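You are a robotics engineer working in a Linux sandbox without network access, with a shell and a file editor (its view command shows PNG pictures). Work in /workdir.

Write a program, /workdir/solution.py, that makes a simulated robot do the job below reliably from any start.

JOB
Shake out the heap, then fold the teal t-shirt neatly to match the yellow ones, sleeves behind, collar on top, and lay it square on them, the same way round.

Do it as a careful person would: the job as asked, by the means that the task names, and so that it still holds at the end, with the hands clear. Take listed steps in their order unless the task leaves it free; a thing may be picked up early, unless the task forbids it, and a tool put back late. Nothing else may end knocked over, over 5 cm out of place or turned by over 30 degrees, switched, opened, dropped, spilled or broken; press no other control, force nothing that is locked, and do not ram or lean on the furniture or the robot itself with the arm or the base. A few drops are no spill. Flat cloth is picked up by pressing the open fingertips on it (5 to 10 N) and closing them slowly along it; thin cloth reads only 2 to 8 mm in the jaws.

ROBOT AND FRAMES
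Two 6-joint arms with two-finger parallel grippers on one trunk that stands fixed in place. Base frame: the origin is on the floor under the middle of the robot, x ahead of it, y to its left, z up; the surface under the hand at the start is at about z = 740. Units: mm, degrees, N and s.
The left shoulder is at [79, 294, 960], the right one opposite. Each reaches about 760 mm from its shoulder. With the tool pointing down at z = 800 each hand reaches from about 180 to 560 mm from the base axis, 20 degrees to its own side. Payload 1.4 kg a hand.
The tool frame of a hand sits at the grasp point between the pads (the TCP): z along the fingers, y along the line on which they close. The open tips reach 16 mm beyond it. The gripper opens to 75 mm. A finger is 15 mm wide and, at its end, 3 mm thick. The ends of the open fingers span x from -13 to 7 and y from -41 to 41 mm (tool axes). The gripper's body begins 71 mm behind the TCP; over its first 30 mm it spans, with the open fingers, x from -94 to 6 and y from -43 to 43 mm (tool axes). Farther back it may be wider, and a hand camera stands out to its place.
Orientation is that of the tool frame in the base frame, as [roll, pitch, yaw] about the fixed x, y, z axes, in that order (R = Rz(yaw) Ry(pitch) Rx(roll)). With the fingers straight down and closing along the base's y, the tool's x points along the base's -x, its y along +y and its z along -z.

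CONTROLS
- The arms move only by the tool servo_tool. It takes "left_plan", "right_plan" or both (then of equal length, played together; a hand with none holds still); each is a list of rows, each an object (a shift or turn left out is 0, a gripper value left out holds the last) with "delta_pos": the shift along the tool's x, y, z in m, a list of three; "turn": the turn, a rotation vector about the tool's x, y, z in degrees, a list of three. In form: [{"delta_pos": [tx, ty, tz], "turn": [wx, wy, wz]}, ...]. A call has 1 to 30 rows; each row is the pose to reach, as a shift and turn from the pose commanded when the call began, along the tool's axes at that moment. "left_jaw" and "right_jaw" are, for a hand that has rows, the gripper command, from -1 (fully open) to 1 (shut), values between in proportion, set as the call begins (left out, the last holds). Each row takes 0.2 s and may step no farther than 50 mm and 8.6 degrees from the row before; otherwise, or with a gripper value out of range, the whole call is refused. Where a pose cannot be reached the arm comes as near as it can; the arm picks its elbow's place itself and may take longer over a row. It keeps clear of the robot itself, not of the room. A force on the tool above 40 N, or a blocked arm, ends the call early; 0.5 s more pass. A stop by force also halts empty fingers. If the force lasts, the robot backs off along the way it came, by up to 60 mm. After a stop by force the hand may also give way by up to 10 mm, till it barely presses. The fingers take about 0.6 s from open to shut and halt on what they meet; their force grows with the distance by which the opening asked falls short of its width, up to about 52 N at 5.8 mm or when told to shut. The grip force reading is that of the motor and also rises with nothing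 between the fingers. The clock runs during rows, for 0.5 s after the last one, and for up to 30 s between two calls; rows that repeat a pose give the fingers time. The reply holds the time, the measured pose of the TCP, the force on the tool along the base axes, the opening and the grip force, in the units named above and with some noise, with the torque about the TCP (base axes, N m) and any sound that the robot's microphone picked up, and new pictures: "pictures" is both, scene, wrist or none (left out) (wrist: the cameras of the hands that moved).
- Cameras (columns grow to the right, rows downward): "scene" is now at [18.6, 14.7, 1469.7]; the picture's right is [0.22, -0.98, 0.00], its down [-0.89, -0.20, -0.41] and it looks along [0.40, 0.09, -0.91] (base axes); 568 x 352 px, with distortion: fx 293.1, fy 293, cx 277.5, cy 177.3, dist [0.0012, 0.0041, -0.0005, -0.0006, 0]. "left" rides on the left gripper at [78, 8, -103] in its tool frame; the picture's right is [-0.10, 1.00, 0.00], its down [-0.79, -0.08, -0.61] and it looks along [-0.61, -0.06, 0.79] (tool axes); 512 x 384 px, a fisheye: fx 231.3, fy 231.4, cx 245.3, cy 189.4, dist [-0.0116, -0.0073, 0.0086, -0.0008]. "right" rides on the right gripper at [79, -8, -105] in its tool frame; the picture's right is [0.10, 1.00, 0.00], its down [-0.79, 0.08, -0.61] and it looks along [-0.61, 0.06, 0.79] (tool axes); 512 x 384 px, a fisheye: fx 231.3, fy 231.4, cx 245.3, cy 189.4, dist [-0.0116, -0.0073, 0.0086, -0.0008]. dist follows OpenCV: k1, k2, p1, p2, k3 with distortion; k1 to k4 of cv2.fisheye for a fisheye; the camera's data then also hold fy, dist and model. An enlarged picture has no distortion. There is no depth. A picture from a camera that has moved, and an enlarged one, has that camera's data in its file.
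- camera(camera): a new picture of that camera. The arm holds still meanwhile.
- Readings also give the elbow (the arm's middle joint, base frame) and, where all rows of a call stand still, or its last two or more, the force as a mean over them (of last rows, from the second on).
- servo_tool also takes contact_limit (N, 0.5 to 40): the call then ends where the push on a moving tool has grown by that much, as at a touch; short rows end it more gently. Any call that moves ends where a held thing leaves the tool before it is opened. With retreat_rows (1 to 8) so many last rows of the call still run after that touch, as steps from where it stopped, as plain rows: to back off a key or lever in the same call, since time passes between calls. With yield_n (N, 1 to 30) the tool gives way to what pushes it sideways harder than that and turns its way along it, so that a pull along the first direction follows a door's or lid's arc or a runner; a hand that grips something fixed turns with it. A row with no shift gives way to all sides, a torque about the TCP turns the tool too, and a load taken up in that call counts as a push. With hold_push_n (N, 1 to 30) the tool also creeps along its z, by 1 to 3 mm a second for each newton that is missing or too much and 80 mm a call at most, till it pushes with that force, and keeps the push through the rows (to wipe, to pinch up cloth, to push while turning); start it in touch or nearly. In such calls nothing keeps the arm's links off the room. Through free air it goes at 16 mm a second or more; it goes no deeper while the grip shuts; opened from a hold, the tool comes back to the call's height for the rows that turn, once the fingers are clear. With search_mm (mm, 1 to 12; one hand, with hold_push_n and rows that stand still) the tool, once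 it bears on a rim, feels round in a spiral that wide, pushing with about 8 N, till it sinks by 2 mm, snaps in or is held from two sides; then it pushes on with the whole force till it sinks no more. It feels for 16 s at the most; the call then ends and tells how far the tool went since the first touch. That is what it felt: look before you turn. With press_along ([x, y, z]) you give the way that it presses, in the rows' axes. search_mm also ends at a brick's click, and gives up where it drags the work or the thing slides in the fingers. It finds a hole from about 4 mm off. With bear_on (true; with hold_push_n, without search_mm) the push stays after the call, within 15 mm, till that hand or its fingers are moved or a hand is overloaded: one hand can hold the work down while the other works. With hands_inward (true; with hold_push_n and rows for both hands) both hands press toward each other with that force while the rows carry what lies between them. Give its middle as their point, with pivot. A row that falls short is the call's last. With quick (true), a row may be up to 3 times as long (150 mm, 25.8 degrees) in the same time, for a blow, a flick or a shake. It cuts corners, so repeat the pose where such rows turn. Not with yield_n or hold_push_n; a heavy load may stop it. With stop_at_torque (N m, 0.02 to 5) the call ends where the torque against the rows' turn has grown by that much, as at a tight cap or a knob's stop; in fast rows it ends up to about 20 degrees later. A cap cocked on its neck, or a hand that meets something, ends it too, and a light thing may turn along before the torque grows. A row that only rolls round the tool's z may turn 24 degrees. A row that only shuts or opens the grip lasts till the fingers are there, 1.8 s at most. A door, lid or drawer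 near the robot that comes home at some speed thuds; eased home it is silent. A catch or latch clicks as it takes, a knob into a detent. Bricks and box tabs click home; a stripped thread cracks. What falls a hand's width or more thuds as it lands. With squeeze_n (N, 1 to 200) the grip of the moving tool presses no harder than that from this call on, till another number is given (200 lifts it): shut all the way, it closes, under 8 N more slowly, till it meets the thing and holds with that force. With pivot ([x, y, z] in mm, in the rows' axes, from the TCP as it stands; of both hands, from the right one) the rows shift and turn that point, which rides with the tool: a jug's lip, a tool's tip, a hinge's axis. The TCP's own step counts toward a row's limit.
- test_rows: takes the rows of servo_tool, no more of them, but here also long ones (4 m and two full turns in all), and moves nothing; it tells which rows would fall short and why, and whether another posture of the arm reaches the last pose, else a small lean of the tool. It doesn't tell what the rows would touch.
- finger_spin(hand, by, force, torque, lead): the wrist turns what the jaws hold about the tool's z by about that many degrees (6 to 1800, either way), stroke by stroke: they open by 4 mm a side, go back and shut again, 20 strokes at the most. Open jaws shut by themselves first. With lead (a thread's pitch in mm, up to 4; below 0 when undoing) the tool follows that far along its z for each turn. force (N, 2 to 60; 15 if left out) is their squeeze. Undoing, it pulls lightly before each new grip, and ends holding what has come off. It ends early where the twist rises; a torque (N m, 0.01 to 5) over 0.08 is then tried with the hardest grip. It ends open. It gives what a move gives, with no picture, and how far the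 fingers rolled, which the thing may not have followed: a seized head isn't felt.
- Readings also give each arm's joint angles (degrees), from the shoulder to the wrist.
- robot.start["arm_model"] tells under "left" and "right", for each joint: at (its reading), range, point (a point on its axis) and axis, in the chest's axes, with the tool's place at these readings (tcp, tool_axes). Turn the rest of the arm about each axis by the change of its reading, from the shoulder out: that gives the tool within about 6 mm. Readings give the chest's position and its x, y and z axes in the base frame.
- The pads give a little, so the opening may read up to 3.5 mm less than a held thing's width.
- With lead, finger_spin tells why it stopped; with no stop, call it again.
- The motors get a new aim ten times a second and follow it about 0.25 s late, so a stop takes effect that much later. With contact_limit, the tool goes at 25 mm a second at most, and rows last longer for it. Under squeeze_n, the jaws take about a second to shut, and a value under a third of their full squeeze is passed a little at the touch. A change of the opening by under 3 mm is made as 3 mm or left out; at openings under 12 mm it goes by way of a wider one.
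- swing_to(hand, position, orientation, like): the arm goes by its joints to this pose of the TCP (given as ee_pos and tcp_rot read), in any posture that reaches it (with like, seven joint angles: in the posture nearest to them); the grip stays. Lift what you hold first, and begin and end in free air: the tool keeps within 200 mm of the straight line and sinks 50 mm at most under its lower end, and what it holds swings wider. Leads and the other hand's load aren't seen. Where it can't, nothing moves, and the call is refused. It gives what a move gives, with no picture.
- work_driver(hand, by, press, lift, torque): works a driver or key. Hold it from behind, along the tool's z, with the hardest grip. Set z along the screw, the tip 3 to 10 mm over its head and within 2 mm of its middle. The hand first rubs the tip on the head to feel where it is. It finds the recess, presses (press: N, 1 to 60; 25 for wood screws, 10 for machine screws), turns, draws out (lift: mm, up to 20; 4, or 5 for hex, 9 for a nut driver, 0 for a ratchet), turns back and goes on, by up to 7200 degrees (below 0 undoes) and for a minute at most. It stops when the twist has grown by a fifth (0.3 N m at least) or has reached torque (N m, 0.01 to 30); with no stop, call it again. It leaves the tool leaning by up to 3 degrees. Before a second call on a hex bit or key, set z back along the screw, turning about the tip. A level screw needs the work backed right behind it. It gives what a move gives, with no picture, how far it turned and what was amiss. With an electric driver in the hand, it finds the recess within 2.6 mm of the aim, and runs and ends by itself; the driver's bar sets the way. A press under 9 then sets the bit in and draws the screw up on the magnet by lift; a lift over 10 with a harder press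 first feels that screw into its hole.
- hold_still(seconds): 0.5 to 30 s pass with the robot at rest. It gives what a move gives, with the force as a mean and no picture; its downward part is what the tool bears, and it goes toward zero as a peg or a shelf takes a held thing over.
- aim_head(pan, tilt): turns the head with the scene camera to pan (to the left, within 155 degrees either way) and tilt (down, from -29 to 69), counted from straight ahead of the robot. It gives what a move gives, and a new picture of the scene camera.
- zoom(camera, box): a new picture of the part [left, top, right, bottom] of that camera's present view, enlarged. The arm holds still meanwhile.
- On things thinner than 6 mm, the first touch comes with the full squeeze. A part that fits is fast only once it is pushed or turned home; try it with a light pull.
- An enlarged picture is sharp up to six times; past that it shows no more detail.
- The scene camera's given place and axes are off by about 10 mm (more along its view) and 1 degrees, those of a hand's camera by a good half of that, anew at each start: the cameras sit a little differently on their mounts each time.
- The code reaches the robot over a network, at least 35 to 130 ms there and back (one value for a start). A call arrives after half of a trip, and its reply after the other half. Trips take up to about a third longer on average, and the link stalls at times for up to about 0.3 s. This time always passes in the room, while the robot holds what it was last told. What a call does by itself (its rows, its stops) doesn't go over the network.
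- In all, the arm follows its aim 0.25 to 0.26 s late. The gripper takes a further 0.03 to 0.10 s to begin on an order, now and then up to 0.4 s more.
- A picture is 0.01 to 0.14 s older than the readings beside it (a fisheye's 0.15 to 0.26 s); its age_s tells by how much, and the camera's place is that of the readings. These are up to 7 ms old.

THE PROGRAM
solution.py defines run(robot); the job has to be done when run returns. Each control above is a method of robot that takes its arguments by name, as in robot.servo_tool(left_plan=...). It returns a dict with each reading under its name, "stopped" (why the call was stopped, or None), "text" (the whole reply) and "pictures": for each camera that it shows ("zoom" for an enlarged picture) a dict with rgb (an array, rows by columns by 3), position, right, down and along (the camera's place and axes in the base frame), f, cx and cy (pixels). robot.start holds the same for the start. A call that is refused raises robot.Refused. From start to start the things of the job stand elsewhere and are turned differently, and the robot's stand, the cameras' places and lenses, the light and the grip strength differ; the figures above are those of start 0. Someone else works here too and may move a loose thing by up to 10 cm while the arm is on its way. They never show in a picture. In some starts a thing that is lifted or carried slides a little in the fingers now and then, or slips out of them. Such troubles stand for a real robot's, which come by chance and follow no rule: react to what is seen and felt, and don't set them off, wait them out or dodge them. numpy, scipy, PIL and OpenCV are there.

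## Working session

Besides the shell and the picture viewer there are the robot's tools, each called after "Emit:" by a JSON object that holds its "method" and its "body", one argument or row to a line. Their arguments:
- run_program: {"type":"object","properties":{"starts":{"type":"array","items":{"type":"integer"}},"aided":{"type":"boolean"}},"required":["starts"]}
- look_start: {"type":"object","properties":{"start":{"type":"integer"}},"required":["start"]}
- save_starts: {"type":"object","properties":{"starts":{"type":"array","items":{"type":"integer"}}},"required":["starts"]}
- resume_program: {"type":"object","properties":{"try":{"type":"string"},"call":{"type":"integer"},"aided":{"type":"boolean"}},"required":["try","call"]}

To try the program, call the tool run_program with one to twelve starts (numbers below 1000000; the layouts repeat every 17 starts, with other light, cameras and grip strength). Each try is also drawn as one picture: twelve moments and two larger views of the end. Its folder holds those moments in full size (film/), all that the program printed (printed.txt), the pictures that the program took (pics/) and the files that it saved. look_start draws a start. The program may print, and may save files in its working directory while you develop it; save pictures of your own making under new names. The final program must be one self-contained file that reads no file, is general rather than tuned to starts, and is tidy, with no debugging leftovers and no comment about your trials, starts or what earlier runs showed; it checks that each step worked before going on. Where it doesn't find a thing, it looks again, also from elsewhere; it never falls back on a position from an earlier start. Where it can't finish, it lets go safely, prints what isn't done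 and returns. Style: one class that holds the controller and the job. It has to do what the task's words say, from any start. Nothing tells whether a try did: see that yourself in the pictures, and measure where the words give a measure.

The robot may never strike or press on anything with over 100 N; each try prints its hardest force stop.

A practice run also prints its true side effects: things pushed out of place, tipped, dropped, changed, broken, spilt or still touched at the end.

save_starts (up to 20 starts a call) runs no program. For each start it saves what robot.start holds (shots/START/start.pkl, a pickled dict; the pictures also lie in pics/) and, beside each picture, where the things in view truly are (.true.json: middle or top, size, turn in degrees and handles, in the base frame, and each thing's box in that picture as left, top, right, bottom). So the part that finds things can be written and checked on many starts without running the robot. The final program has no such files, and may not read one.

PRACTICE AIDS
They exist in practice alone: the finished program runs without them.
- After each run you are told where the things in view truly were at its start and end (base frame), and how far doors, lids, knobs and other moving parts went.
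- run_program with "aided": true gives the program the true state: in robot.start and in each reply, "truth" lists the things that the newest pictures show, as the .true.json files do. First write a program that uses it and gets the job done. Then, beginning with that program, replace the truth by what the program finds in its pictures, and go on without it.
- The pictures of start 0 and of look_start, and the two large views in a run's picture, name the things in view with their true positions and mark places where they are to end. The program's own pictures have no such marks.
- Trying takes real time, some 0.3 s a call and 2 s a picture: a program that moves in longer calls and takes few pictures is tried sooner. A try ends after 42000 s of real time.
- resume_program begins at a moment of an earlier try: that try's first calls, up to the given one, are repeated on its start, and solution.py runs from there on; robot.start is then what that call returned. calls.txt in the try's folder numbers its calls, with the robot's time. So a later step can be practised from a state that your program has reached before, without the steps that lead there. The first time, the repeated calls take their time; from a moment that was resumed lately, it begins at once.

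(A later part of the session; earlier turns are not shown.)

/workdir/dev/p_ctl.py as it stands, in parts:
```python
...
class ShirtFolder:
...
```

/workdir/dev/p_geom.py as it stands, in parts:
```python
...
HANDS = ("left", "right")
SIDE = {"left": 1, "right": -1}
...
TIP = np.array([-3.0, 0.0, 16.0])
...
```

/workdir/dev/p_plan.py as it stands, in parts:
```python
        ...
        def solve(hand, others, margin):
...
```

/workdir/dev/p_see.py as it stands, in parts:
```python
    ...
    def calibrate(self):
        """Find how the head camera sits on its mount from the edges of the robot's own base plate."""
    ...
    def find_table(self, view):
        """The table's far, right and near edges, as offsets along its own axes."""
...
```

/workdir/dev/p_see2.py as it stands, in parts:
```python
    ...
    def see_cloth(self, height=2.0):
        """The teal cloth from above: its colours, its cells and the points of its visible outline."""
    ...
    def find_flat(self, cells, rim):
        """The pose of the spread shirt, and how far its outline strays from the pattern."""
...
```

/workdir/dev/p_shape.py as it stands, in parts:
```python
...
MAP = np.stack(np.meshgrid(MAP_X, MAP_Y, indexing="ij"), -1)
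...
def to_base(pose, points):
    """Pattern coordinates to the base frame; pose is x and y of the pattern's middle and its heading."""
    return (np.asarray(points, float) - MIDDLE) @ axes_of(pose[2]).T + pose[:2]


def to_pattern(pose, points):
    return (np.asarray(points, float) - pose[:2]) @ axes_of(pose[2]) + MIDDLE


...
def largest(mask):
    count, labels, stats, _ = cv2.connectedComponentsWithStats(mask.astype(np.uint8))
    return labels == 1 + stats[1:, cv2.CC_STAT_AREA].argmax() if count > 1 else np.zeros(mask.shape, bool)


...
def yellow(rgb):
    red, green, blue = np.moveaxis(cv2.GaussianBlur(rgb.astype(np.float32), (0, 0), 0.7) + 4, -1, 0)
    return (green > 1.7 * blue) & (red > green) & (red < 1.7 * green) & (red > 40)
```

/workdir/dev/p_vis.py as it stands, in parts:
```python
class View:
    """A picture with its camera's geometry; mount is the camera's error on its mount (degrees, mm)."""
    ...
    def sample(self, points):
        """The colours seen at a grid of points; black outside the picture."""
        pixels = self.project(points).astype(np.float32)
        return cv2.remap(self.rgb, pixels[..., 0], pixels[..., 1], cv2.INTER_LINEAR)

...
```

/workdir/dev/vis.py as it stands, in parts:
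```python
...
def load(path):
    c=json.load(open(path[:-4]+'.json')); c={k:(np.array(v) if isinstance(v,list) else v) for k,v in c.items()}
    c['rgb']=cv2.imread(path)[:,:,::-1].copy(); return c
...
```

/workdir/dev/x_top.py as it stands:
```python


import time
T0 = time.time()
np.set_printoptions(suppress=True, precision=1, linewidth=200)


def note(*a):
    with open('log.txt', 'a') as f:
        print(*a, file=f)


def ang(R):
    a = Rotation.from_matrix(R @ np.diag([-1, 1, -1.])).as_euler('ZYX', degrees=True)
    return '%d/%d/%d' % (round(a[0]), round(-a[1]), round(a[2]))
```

```bash
cd /workdir/dev; cat ../runs/009_start*/log.txt; cat > a1.py <<'E'
exec(''.join(open(f).read() for f in ['p_geom.py','x_top.py']))
import pickle,glob,sys
I=lambda v:'['+' '.join('%3d'%round(x) for x in v)+']'
for f in sorted(glob.glob('../runs/009_start*/data.pkl')):
    D,M=pickle.load(open(f,'rb')); print(f)
    for rec in D:
        for h in HANDS:
            r=rec[h]; g,R=r['goal']; y=R[:,1]
            def tr(e): return '      None     ' if e is None else I(e[0])
            e=r['e']; e2=r['e2']
            rp=r['press']['meas'][1]
            roll=np.nan if e2 is None else np.degrees((e2[1]@rp)[2,1])
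            print(h[0],I(g[:2]),ang(R).ljust(9),'o',r['opening'],'L',r['level'],'e',tr(e),'e2',tr(e2),'low',I(r['low']['meas'][0]-g),'prs',I(r['press']['meas'][0]-g),'dz%3d'%(r['press']['meas'][0]-r['press']['cmd'][0])[2],'Fz %2d'%r['press']['F'][2],'roll %4.1f %4.1f'%(np.degrees(rp[2,1]),roll),'shut',I(r['shut']['meas'][0]-g),'w %.1f %.1f'%(r['shut']['w'],r['eased']['w']),'t %.1f %.1f'%(r['shut']['t']-r['press']['t'],r['opened']['t']-r['eased']['t']))
E
python3 a1.py
```

```text
TROUBLE right hand out of reach, approached as far as the arm can: row 1 (row 1: the arm can't take that pose from this posture; short by 0.0 mm and 3.0 degrees)
TROUBLE left hand out of reach, approached as far as the arm can: row 1 (row 1: the arm can't take that pose from this posture; short by 0.0 mm and 3.0 degrees)
TROUBLE stopped in row 1 (right hand): the held thing left the tool; the commanded pose is now the measured one
../runs/009_start1/data.pkl
l [369 256] 70/5/0    o 30 L 0 e [ -1   1  -2] e2       None      low [ -2   0  13] prs [  0   0   1] dz 11 Fz  8 roll -0.7  nan shut [  2  -1   1] w 2.9 2.8 t 5.7 1.2
r [234 -14] 0/-20/0   o 30 L 0 e [ -2   7  -2] e2 [ -1   5  -2] low [ -1  -2  12] prs [  0   3   8] dz 20 Fz  9 roll -0.2 -0.4 shut [  0   5   8] w 4.0 4.0 t 5.7 1.2
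../runs/009_start15/data.pkl
l [291 173] 70/5/0    o 30 L 0 e [ -2   4   0] e2 [ -2   4   2] low [ -1  -1  14] prs [  0  -2   3] dz 13 Fz 15 roll -0.7  0.5 shut [  5  -6   3] w 3.0 2.3 t 5.8 1.5
r [590 -121] 0/20/0    o 30 L 0 e [  0   2   1] e2 [ -5  -4   3] low [ -1  -1  14] prs [ 12   4   4] dz 30 Fz  6 roll  0.5  1.5 shut [ 15   5   4] w 3.5 3.5 t 5.8 1.5
l [283 137] 45/5/0    o 30 L 1 e [  0   4   2] e2 [  1   0   2] low [ -4  -1  13] prs [  0  -4   3] dz 14 Fz 14 roll -1.8 -5.4 shut [  2  -7   3] w 2.3 1.6 t 5.6 1.6
r [256 -89] 60/5/0    o 30 L 1 e [  0   4   1] e2 [ -1   4   3] low [ -3  -6  14] prs [  0  -2   3] dz 14 Fz 12 roll  0.2 -0.5 shut [ -1   0   3] w 2.8 2.8 t 5.6 1.6
l [615 120] 35/35/0   o 40 L 0 e [ -2   4  -4] e2       None      low [ -1   0  13] prs [ 19  -5  10] dz 39 Fz  8 roll -2.8  nan shut [ 23  -7  11] w 2.3 2.3 t 5.6 1.7
r [248 -86] 45/-5/0   o 40 L 0 e [  0   4  -1] e2 [ -1   3   1] low [ -1   0  12] prs [  2   3   4] dz 15 Fz 10 roll  0.4  0.9 shut [  3   4   4] w 3.0 3.0 t 5.6 1.7
l [450 142] 80/5/0    o 22 L 1 e [  0   5  -2] e2       None      low [ -1  -2  18] prs [  5  -5   4] dz 20 Fz  7 roll -2.8  nan shut [  8  -7   4] w 0.9 0.9 t 1.6 2.3
r [574 -123] 45/20/0   o 22 L 1 e [  0   2   0] e2 [ -3   0   1] low [ -6  -2  12] prs [  7   2   3] dz 29 Fz  7 roll  0.2  0.6 shut [ 10   4   3] w 1.8 1.8 t 1.6 2.3
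l [441 148] 10/5/0    o 30 L 0 e [  1   6   0] e2       None      low [ -3   2  19] prs [  2  -1   3] dz 18 Fz  7 roll -0.4  nan shut [  2  -3   3] w 3.2 3.2 t 5.6 1.6
r [258 -75] 45/0/0    o 30 L 0 e [ -1   3   2] e2 [ -2   3   1] low [ -3  -2  11] prs [  1   2   3] dz 14 Fz 10 roll  0.6  0.4 shut [  2   3   3] w 0.9 0.9 t 5.6 1.6
../runs/009_start5/data.pkl
l [582 161] 0/15/0    o 30 L 0 e [ -2  -3  -5] e2 [  1  -1  -2] low [  1  -2  23] prs [  7  -3   5] dz 30 Fz  9 roll -0.4  1.3 shut [ 11  -6   5] w 3.0 3.0 t 5.7 1.3
r [381  -9] 45/5/0    o 30 L 0 e [  2  -9  -3] e2 [  4 -10  -2] low [ -1  -3  19] prs [  2   1   4] dz 21 Fz  7 roll -0.1  1.0 shut [  4   2   4] w 2.2 2.2 t 5.7 1.3
l [265 220] 0/-5/0    o 30 L 1 e [  2   1   1] e2 [  3   2   1] low [ -1  -1  14] prs [ -2  -1   1] dz 12 Fz  9 roll -0.7  0.5 shut [ -2  -3   1] w 3.0 3.0 t 1.9 1.7
r [236  -7] 70/5/0    o 30 L 1 e [  6 -11  -2] e2 [  7 -10  -1] low [ -7  11  14] prs [ -5  14   6] dz 17 Fz 11 roll -1.6 -0.4 shut [ -5  15   6] w 3.0 3.0 t 1.9 1.7
l [262 219] 45/5/0    o 40 L 0 e [ -3   2   0] e2 [  0   2   0] low [ -3   2  14] prs [  1   0   2] dz 13 Fz 17 roll -0.3  0.9 shut [  5  -5   2] w 2.4 2.4 t 5.6 1.0
r [231 -32] 90/5/0    o 40 L 0 e [  6 -10  -2] e2 [  4  -7  -1] low [ -1   2  15] prs [  2   6   6] dz 16 Fz 11 roll -0.3 -2.5 shut [  8   8   5] w 3.8 3.8 t 5.6 1.0
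../runs/009_start7/data.pkl
l [620 268] 35/25/0   o 30 L 0 e [  2   2   3] e2       None      low [  0  -1  21] prs [ 11  -2   2] dz 29 Fz  6 roll -1.8  nan shut [ 12   0   2] w 0.0 0.0 t 5.7 1.2
r [450  43] 60/15/0   o 30 L 0 e [  2  11   2] e2 [  1   7   2] low [ -1   0  20] prs [  6   6   2] dz 26 Fz  5 roll -1.0 -3.3 shut [  8   9   1] w 0.7 0.7 t 5.7 1.2
l [616 276] 60/30/0   o 30 L 1 e [  2   3   2] e2       None      low [  3  -3  14] prs [ 10  -1   4] dz 30 Fz  7 roll  0.3  nan shut [ 14  -1   4] w 0.3 0.0 t 5.7 1.2
r [286  58] 45/5/0    o 30 L 1 e [ -3  12   1] e2 [ -5  12  -1] low [ -1 -13  11] prs [  1 -12   4] dz 21 Fz  8 roll -1.5 -1.4 shut [  2 -10   4] w 1.2 1.0 t 5.7 1.2
l [613 266] 45/25/0   o 40 L 0 e [  2   2   2] e2       None      low [ -2   0  15] prs [ 13   0   3] dz 29 Fz  7 roll -1.7  nan shut [ 14   1   2] w 0.0 0.0 t 5.6 1.2
r [446  73] 90/15/0   o 40 L 0 e [  3  13  -1] e2 [ -1   9  -1] low [  4   3  25] prs [  7   6   4] dz 29 Fz  6 roll -1.1 -5.7 shut [  7   8   3] w 2.7 2.7 t 5.6 1.2
l [442 290] 45/5/0    o 22 L 1 e [  1   4   2] e2 [  2   4   2] low [ -8  -3  10] prs [  0  -3   2] dz 15 Fz  7 roll  0.9  0.2 shut [  1  -5   1] w 0.0 0.0 t 1.6 1.6
r [283  41] 70/5/0    o 22 L 1 e [ -4  14   1] e2 [ -4  12   0] low [  1 -16  10] prs [  3 -13   4] dz 20 Fz  9 roll  0.6  0.3 shut [  6 -13   4] w 1.6 1.6 t 1.6 1.6
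l [284 273] 0/0/0     o 30 L 0 e [  1   2   0] e2 [  3   1   1] low [ -2   1  13] prs [  0   1   2] dz 12 Fz 13 roll  0.2  1.4 shut [  1  -1   2] w 4.3 4.3 t 5.7 1.1
r [444  72] 45/15/0   o 30 L 0 e [  2   9   2] e2 [  4   5  -1] low [  0   1  18] prs [  8   9   2] dz 27 Fz  5 roll  0.3 -1.3 shut [ 11  11   2] w 3.6 3.6 t 5.7 1.1
l [440 290] 70/5/0    o 30 L 1 e [  1   4   0] e2       None      low [ -9  -3  12] prs [ -4  -3   1] dz 15 Fz  7 roll  2.8  nan shut [  0  -3   1] w 2.6 2.6 t 1.0 1.4
r [443  79] 70/15/0   o 30 L 1 e [  2  10  -1] e2 [  4  14  -3] low [ -3  -6  12] prs [  1  -3   5] dz 30 Fz  8 roll  1.6 -0.5 shut [  4   1   6] w 2.0 2.0 t 1.0 1.4
l [436 277] 45/5/0    o 40 L 0 e [  1   5   0] e2 [  3   3   2] low [  0   0  16] prs [  4   0   2] dz 15 Fz  7 roll -0.6 -1.6 shut [  5   0   1] w 2.5 2.3 t 5.7 1.0
r [277  82] 45/5/0    o 40 L 0 e [ -4  13   1] e2 [ -5  13  -2] low [ -3   0  18] prs [  0   4   5] dz 22 Fz  7 roll  0.8  2.1 shut [  4   3   4] w 1.4 1.4 t 5.7 1.0
../runs/009_start9/data.pkl
l [274  91] 0/-5/0    o 30 L 0 e [  6  16   3] e2 [  7  15   5] low [  3  -2  15] prs [  5  -4   4] dz 15 Fz  9 roll -0.3 -0.0 shut [  6  -9   3] w 0.0 0.0 t 5.7 1.5
r [581 -150] 45/20/0   o 30 L 0 e [  0   1   0] e2 [  0  -1   2] low [ -1  -1  21] prs [  7   2   4] dz 29 Fz  8 roll -1.5 -1.7 shut [  8   5   3] w 2.6 2.6 t 5.7 1.5
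l [602  59] 0/30/0    o 30 L 1 e [ -9   3 -10] e2       None      low [ 10   2  23] prs [ 29  -7  17] dz 46 Fz  8 roll -4.2  nan shut [ 32  -8  17] w 3.8 3.8 t 5.7 1.5
r [237 -137] 90/5/0    o 30 L 1 e [  1   0   2] e2 [  1   0   0] low [ -2  -1  13] prs [  0   0   2] dz 12 Fz 15 roll  1.3 -0.6 shut [  0   0   2] w 3.2 2.9 t 5.7 1.5
l [273 112] -80/5/0   o 40 L 0 e [  7  17   0] e2 [  7  15   2] low [ -2   2  14] prs [  0  -1   1] dz 12 Fz 11 roll -0.2 -0.4 shut [  1  -1   1] w 3.8 3.8 t 5.7 2.3
r [578 -165] 70/15/0   o 40 L 0 e [  0   1  -1] e2 [  0   1  -2] low [  2   0  25] prs [  7   2   4] dz 29 Fz  6 roll -1.8 -2.0 shut [  7   3   3] w 2.9 2.9 t 5.7 2.3
l [259  70] -90/5/0   o 22 L 1 e [ 10  18   1] e2 [ 11  18   0] low [ -6 -14  15] prs [ -5 -18   5] dz 15 Fz 11 roll  0.8  3.5 shut [ -4 -18   4] w 1.3 1.3 t 5.7 6.1
r [396 -154] 45/5/0    o 22 L 1 e [  1   0   0] e2 [  3   1   0] low [ -3   1  15] prs [  1   2   2] dz 15 Fz  6 roll  1.0 -0.4 shut [  1   2   2] w 1.6 1.6 t 5.7 6.1
l [422  89] 0/5/0     o 30 L 0 e [  0  10  -2] e2 [  2  12   0] low [ -1   0  18] prs [  5  -2   5] dz 21 Fz  7 roll -1.2 -1.3 shut [  7  -4   4] w 0.6 0.6 t 5.7 1.7
r [238 -119] 0/-15/0   o 30 L 0 e [  2  -1  -1] e2 [  2  -3  -1] low [  0  -2  12] prs [  2   2   4] dz 15 Fz 10 roll -0.5 -0.8 shut [  1   4   4] w 3.2 3.2 t 5.7 1.7
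l [259  95] 45/0/0    o 30 L 1 e [  7  12   1] e2 [  6  12   5] low [ -8  -9  12] prs [ -5 -13   7] dz 18 Fz 19 roll -5.5 -2.1 shut [ -5 -18   8] w 1.9 1.9 t 5.7 6.0
r [397 -129] -80/5/0   o 30 L 1 e [ -1  -5   0] e2 [  0  -7   0] low [  2   3  16] prs [  3   4   1] dz 15 Fz  8 roll -0.4  0.2 shut [  5   6   1] w 3.8 3.8 t 5.7 6.0
l [257 100] 80/-10/0  o 40 L 0 e [  7  15   0] e2       None      low [ -1   2  12] prs [  8 -10  10] dz 21 Fz 19 roll -1.7  nan shut [ 12 -16  11] w 3.8 3.8 t 5.7 1.6
r [233 -114] -80/-15/0 o 40 L 0 e [ -3  -4   0] e2 [ -1  -4   3] low [ -3  -2   9] prs [  2   5   1] dz 11 Fz 16 roll  0.6  1.6 shut [ 12  11   1] w 2.9 2.9 t 5.7 1.6
```

```bash
cd /workdir/dev; cat > a2.py <<'E'
exec(''.join(open(f).read() for f in ['p_geom.py','x_top.py']))
import pickle,glob,sys
np.set_printoptions(precision=2)
def jac(model,q,tip):
    R=np.eye(3); t=np.array([0,0,960.]); J=[]
    for a0,a,p,ax in zip(model['at'],q,model['point'],model['axis']):
        if not any(ax): continue
        p=np.array(p); ax=np.array(ax); w=R@ax; J.append(np.r_[np.cross(w,tip-(R@p+t)),w])
        r=Rotation.from_rotvec(ax*np.radians(a-a0)).as_matrix(); t=t+R@(p-r@p); R=R@r
    return np.array(J).T
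X={k:[] for k in ('hover','low','press','shut')}
for f in sorted(glob.glob('../runs/009_start*/data.pkl')):
    s=f.split('start')[1].split('/')[0]; am=pickle.load(open(f'../shots/{s}/start.pkl','rb'))['arm_model']
    D,M=pickle.load(open(f,'rb'))
    for rec in D:
        for h in HANDS:
            for k in X:
                r=rec[h][k]; p,R=r['meas']; J=jac(am[h],r['q'],p); tcp=p-R@TIP
                d=np.r_[p-r['cmd'][0],Rotation.from_matrix(R@r['cmd'][1].T).as_rotvec()]
                dq=np.linalg.solve(J,d); F=np.array(r['F']); Mo=np.array(r['M'])*1000+np.cross(tcp-p,F)
                X[k].append(np.r_[np.degrees(dq),J.T@np.r_[F,Mo]/1000,int(s),SIDE[h],J[2]/1000])
for k in X:
    a=np.array(X[k]); print(k,'dq mean',a[:,:6].mean(0),'absmax',np.abs(a[:,:6]).max(0),'tau mean',a[:,6:12].mean(0),'absmax',np.abs(a[:,6:12]).max(0))
a=np.vstack([X[k] for k in X])
for s in (9,15,7,5):
  for sd in (1,-1):
    b=a[(a[:,12]==s)&(a[:,13]==sd)]; o=[]
    for j in range(6):
        c=np.polyfit(b[:,6+j],b[:,j],1); o.append('%.2f%+.2f(%.2f)'%(c[0],c[1],np.std(b[:,j]-np.polyval(c,b[:,6+j]))))
    l=np.array(X['low']+X['hover']); l=l[(l[:,12]==s)&(l[:,13]==sd)]
    print(s,sd,*o,'free tau max',np.abs(l[:,6:12]).max(0))
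print(np.array(X['low'])[::5,6:12]); print(np.array(X['press'])[::5][:,np.r_[6:12,14:20]])
E
python3 a2.py
```

```text
hover dq mean [ 0.08 -0.87  0.07  0.41 -0.1  -0.09] absmax [1.15 1.84 2.61 1.71 1.11 1.24] tau mean [-0.05 -0.08  0.45  0.66 -0.   -0.05] absmax [0.99 2.4  3.84 3.47 0.37 0.47]
low dq mean [ 0.11 -1.08  0.    1.04  0.02 -0.04] absmax [0.85 1.55 1.68 2.46 1.03 1.25] tau mean [ 0.01 -0.11  0.63  0.8  -0.04 -0.04] absmax [1.53 3.23 4.48 4.04 0.4  0.69]
press dq mean [ 0.07 -2.48 -1.01  2.3  -0.14  0.  ] absmax [0.83 3.68 3.68 4.3  2.35 0.97] tau mean [-0.03 -2.79 -0.75  0.73 -0.08 -0.05] absmax [0.91 5.65 3.8  2.51 0.84 0.55]
shut dq mean [ 0.06 -2.36 -1.05  1.66 -0.35 -0.01] absmax [0.57 3.45 3.74 3.32 3.32 0.68] tau mean [ 0.03 -2.57 -0.55  0.84 -0.1  -0.04] absmax [0.98 6.83 5.11 3.   1.06 0.56]
9 1 0.37+0.14(0.23) 0.69-0.62(0.38) 0.34-0.45(0.43) -0.33+1.62(1.16) 2.76+0.25(0.60) 3.43+0.26(0.37) free tau max [0.69 1.85 1.2  0.8  0.39 0.14]
9 -1 0.49+0.06(0.20) 0.37-0.95(0.53) 0.49-0.31(0.29) 0.37+1.15(1.06) 1.10+0.02(0.72) 2.81-0.12(0.40) free tau max [0.79 2.02 2.16 1.9  0.37 0.38]
15 1 0.25+0.06(0.22) 0.39-1.29(0.54) 0.27-0.59(0.73) -0.13+1.37(0.81) 1.45-0.25(0.46) 0.69-0.15(0.54) free tau max [0.82 2.55 4.09 3.69 0.34 0.69]
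15 -1 0.19+0.08(0.16) 0.32-1.57(0.56) 0.57-0.36(0.56) -0.35+1.71(0.97) 1.41-0.02(0.40) 1.32-0.20(0.47) free tau max [1.02 2.55 4.48 4.04 0.37 0.22]
7 1 0.08-0.12(0.10) 0.28-1.36(0.52) 0.45-0.57(0.84) -0.18+1.38(0.97) 1.00-0.19(0.43) 0.57-0.01(0.41) free tau max [1.53 2.97 3.99 3.48 0.34 0.66]
7 -1 0.37+0.15(0.24) 0.25-1.38(0.53) 0.41-0.66(0.89) -0.24+1.31(1.07) 0.57-0.15(0.48) 2.02-0.11(0.42) free tau max [0.97 3.23 4.2  3.86 0.22 0.35]
5 1 0.20+0.22(0.06) 0.22-1.35(0.57) 0.41-0.35(0.38) -0.40+2.03(1.19) 1.67+0.22(0.58) 1.32-0.25(0.22) free tau max [0.48 2.01 3.47 3.12 0.4  0.17]
5 -1 0.91+0.22(0.29) 0.59-0.37(0.42) 0.69-0.62(0.46) 1.56+1.16(0.49) -0.44-0.02(0.37) 4.46+0.44(0.32) free tau max [0.6  1.28 0.89 0.26 0.24 0.12]
[[ 0.12 -0.68 -0.44  0.02 -0.24  0.03]
 [ 0.4  -0.78 -0.46  0.12 -0.15  0.11]
 [-0.81 -0.7  -0.25  0.16  0.33  0.01]
 [-0.31 -1.06 -0.49  0.16  0.1  -0.12]
 [-1.53  2.97  3.99  3.48  0.34 -0.66]
 [-0.03  1.    2.72  1.95 -0.06  0.01]
 [ 0.22 -1.19 -0.68  0.08 -0.17 -0.02]
 [ 0.15 -0.36  0.08  0.35 -0.15  0.14]
 [ 0.69 -0.6  -0.15  0.21 -0.39 -0.  ]
 [ 0.18 -0.73 -0.7  -0.21 -0.28 -0.01]]
[[ 0.19 -2.23 -0.85  0.4  -0.34 -0.02 -0.   -0.29 -0.16  0.   -0.03  0.  ]
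 [ 0.39 -3.2  -1.49  0.48 -0.25  0.13  0.   -0.27 -0.14  0.02  0.    0.  ]
 [-0.7  -2.71 -1.19  0.28  0.18 -0.01 -0.   -0.39 -0.2   0.01 -0.01  0.  ]
 [-0.16 -3.37 -1.26  0.64  0.07 -0.09  0.   -0.33 -0.18  0.01  0.01 -0.  ]
 [-0.91 -1.63  0.95  2.42  0.55 -0.47 -0.   -0.54 -0.29 -0.04  0.05 -0.  ]
 [ 0.35 -2.02  1.06  2.02 -0.07  0.02  0.   -0.38 -0.18  0.04  0.    0.  ]
 [-0.06 -2.63 -1.54 -0.   -0.07  0.01 -0.   -0.36 -0.19  0.01 -0.02  0.  ]
 [ 0.07 -2.81 -0.89  0.97  0.09  0.12  0.   -0.22 -0.13  0.02  0.02  0.  ]
 [ 0.31 -2.71 -1.25  0.24 -0.27  0.03 -0.   -0.4  -0.21  0.01 -0.01  0.  ]
 [-0.59 -2.96 -0.83  0.11 -0.66 -0.1   0.   -0.22 -0.14 -0.04 -0.09  0.  ]]
```

```bash
cd /workdir/dev; cat > v6.py <<'E'
exec(''.join(open(f).read() for f in ['p_geom.py','p_shape.py','x_top.py','p_vis.py','p_ctl.py','nl.py','p_plan.py','nl.py','p_see.py','p_see2.py','p_hand.py','x_dbg.py']))
import pickle,time,glob
from mont import mont
ims=[]
for s in [0,1,2,3,5,7,9,10,12,13,15]:
    D=pickle.load(open(f'../runs/007_start{s}/data.pkl','rb'))
    class Rb:
        start=D['start']; it=iter([3,1,0])
        def aim_head(self,**k): return D['views'][next(self.it)]
        def camera(self,**k): return D['views'][4]
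        def zoom(self,**k): return D['views'][5]
    c=ShirtFolder(Rb())
    v=c.calibrate(); c.find_table(v); rgb,cells,rim=c.see_cloth(); pose,g=c.find_flat(cells,rim)
    inner=ndimage.binary_erosion(cells,iterations=5)
    m=largest(yellow(rgb)&inner); P=to_pattern(pose,MAP[m]); 
    red=rgb[...,0].astype(float); w=(red>2.2*np.median(red[inner])+15)&inner&~ndimage.binary_dilation(m,iterations=2)
    l,n=ndimage.label(w)
    print(s,P.mean(0),m.sum(),[(to_pattern(pose,MAP[l==i].mean(0)).round().tolist(),int((l==i).sum())) for i in range(1,n+1)],np.round(g.mean(),1))
    G=np.stack(np.meshgrid(np.arange(470,-20,-1.),np.arange(280,-280,-1.),indexing='ij'),-1)
    B=to_base(pose,G); ims.append(View(D['views'][5]['pictures']['zoom'],c.mount).sample(np.dstack([B,np.full(B.shape[:2],742.)])).astype(float))
im=np.mean(ims,0)[...,::-1].astype(np.uint8).copy(); cv2.imwrite('flat_mean.png',im)
cv2.imwrite('../m1.png',cv2.resize(im,None,fx=1.5,fy=1.5,interpolation=2))
E
python3 v6.py
```

```text
0 [279.3  16.7] 937 [([245.0, 54.0], 51), ([243.0, -54.0], 38), ([265.0, -32.0], 11), ([300.0, -24.0], 105), ([329.0, 7.0], 13)] -1.5
1 [279.9  16.9] 947 [([245.0, 54.0], 56), ([243.0, -54.0], 39), ([265.0, -32.0], 11), ([301.0, -24.0], 116), ([329.0, 7.0], 9)] -0.6
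2 [279.8  17.6] 942 [([243.0, -53.0], 40), ([245.0, 55.0], 53), ([261.0, -30.0], 1), ([266.0, -31.0], 12), ([301.0, -23.0], 114), ([330.0, 8.0], 12)] -0.8
3 [279.5  17.4] 935 [([243.0, -54.0], 38), ([245.0, 55.0], 52), ([265.0, -32.0], 15), ([301.0, -24.0], 113), ([329.0, 7.0], 9)] -0.4
5 [279.7  17.6] 907 [([244.0, -53.0], 40), ([245.0, 55.0], 61), ([266.0, -31.0], 17), ([301.0, -23.0], 117), ([329.0, 8.0], 14)] -1.1
7 [279.5  17.6] 930 [([245.0, 54.0], 52), ([243.0, -53.0], 35), ([260.0, -30.0], 1), ([265.0, -31.0], 13), ([301.0, -23.0], 106), ([329.0, 8.0], 13)] -1.0
9 [279.3  16.9] 880 [([243.0, -54.0], 37), ([245.0, 54.0], 55), ([265.0, -32.0], 12), ([269.0, -35.0], 1), ([300.0, -24.0], 114), ([329.0, 8.0], 14)] -0.8
10 [279.6  18. ] 825 [([243.0, -54.0], 35), ([258.0, -27.0], 1), ([246.0, 55.0], 55), ([264.0, -30.0], 20), ([252.0, 20.0], 1), ([301.0, -24.0], 111), ([328.0, 9.0], 20)] -0.7
12 [279.8  16.8] 951 [([245.0, 54.0], 51), ([243.0, -54.0], 37), ([265.0, -32.0], 11), ([301.0, -24.0], 107), ([329.0, 7.0], 10)] -0.3
13 [280.1  16.4] 948 [([246.0, 54.0], 48), ([243.0, -54.0], 36), ([266.0, -32.0], 11), ([301.0, -24.0], 111), ([329.0, 6.0], 10)] -1.1
15 [280.   17.4] 969 [([243.0, -54.0], 35), ([245.0, 55.0], 54), ([265.0, -32.0], 7), ([268.0, -34.0], 1), ([300.0, -24.0], 95), ([305.0, -13.0], 1), ([330.0, 7.0], 8)] -1.2
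```

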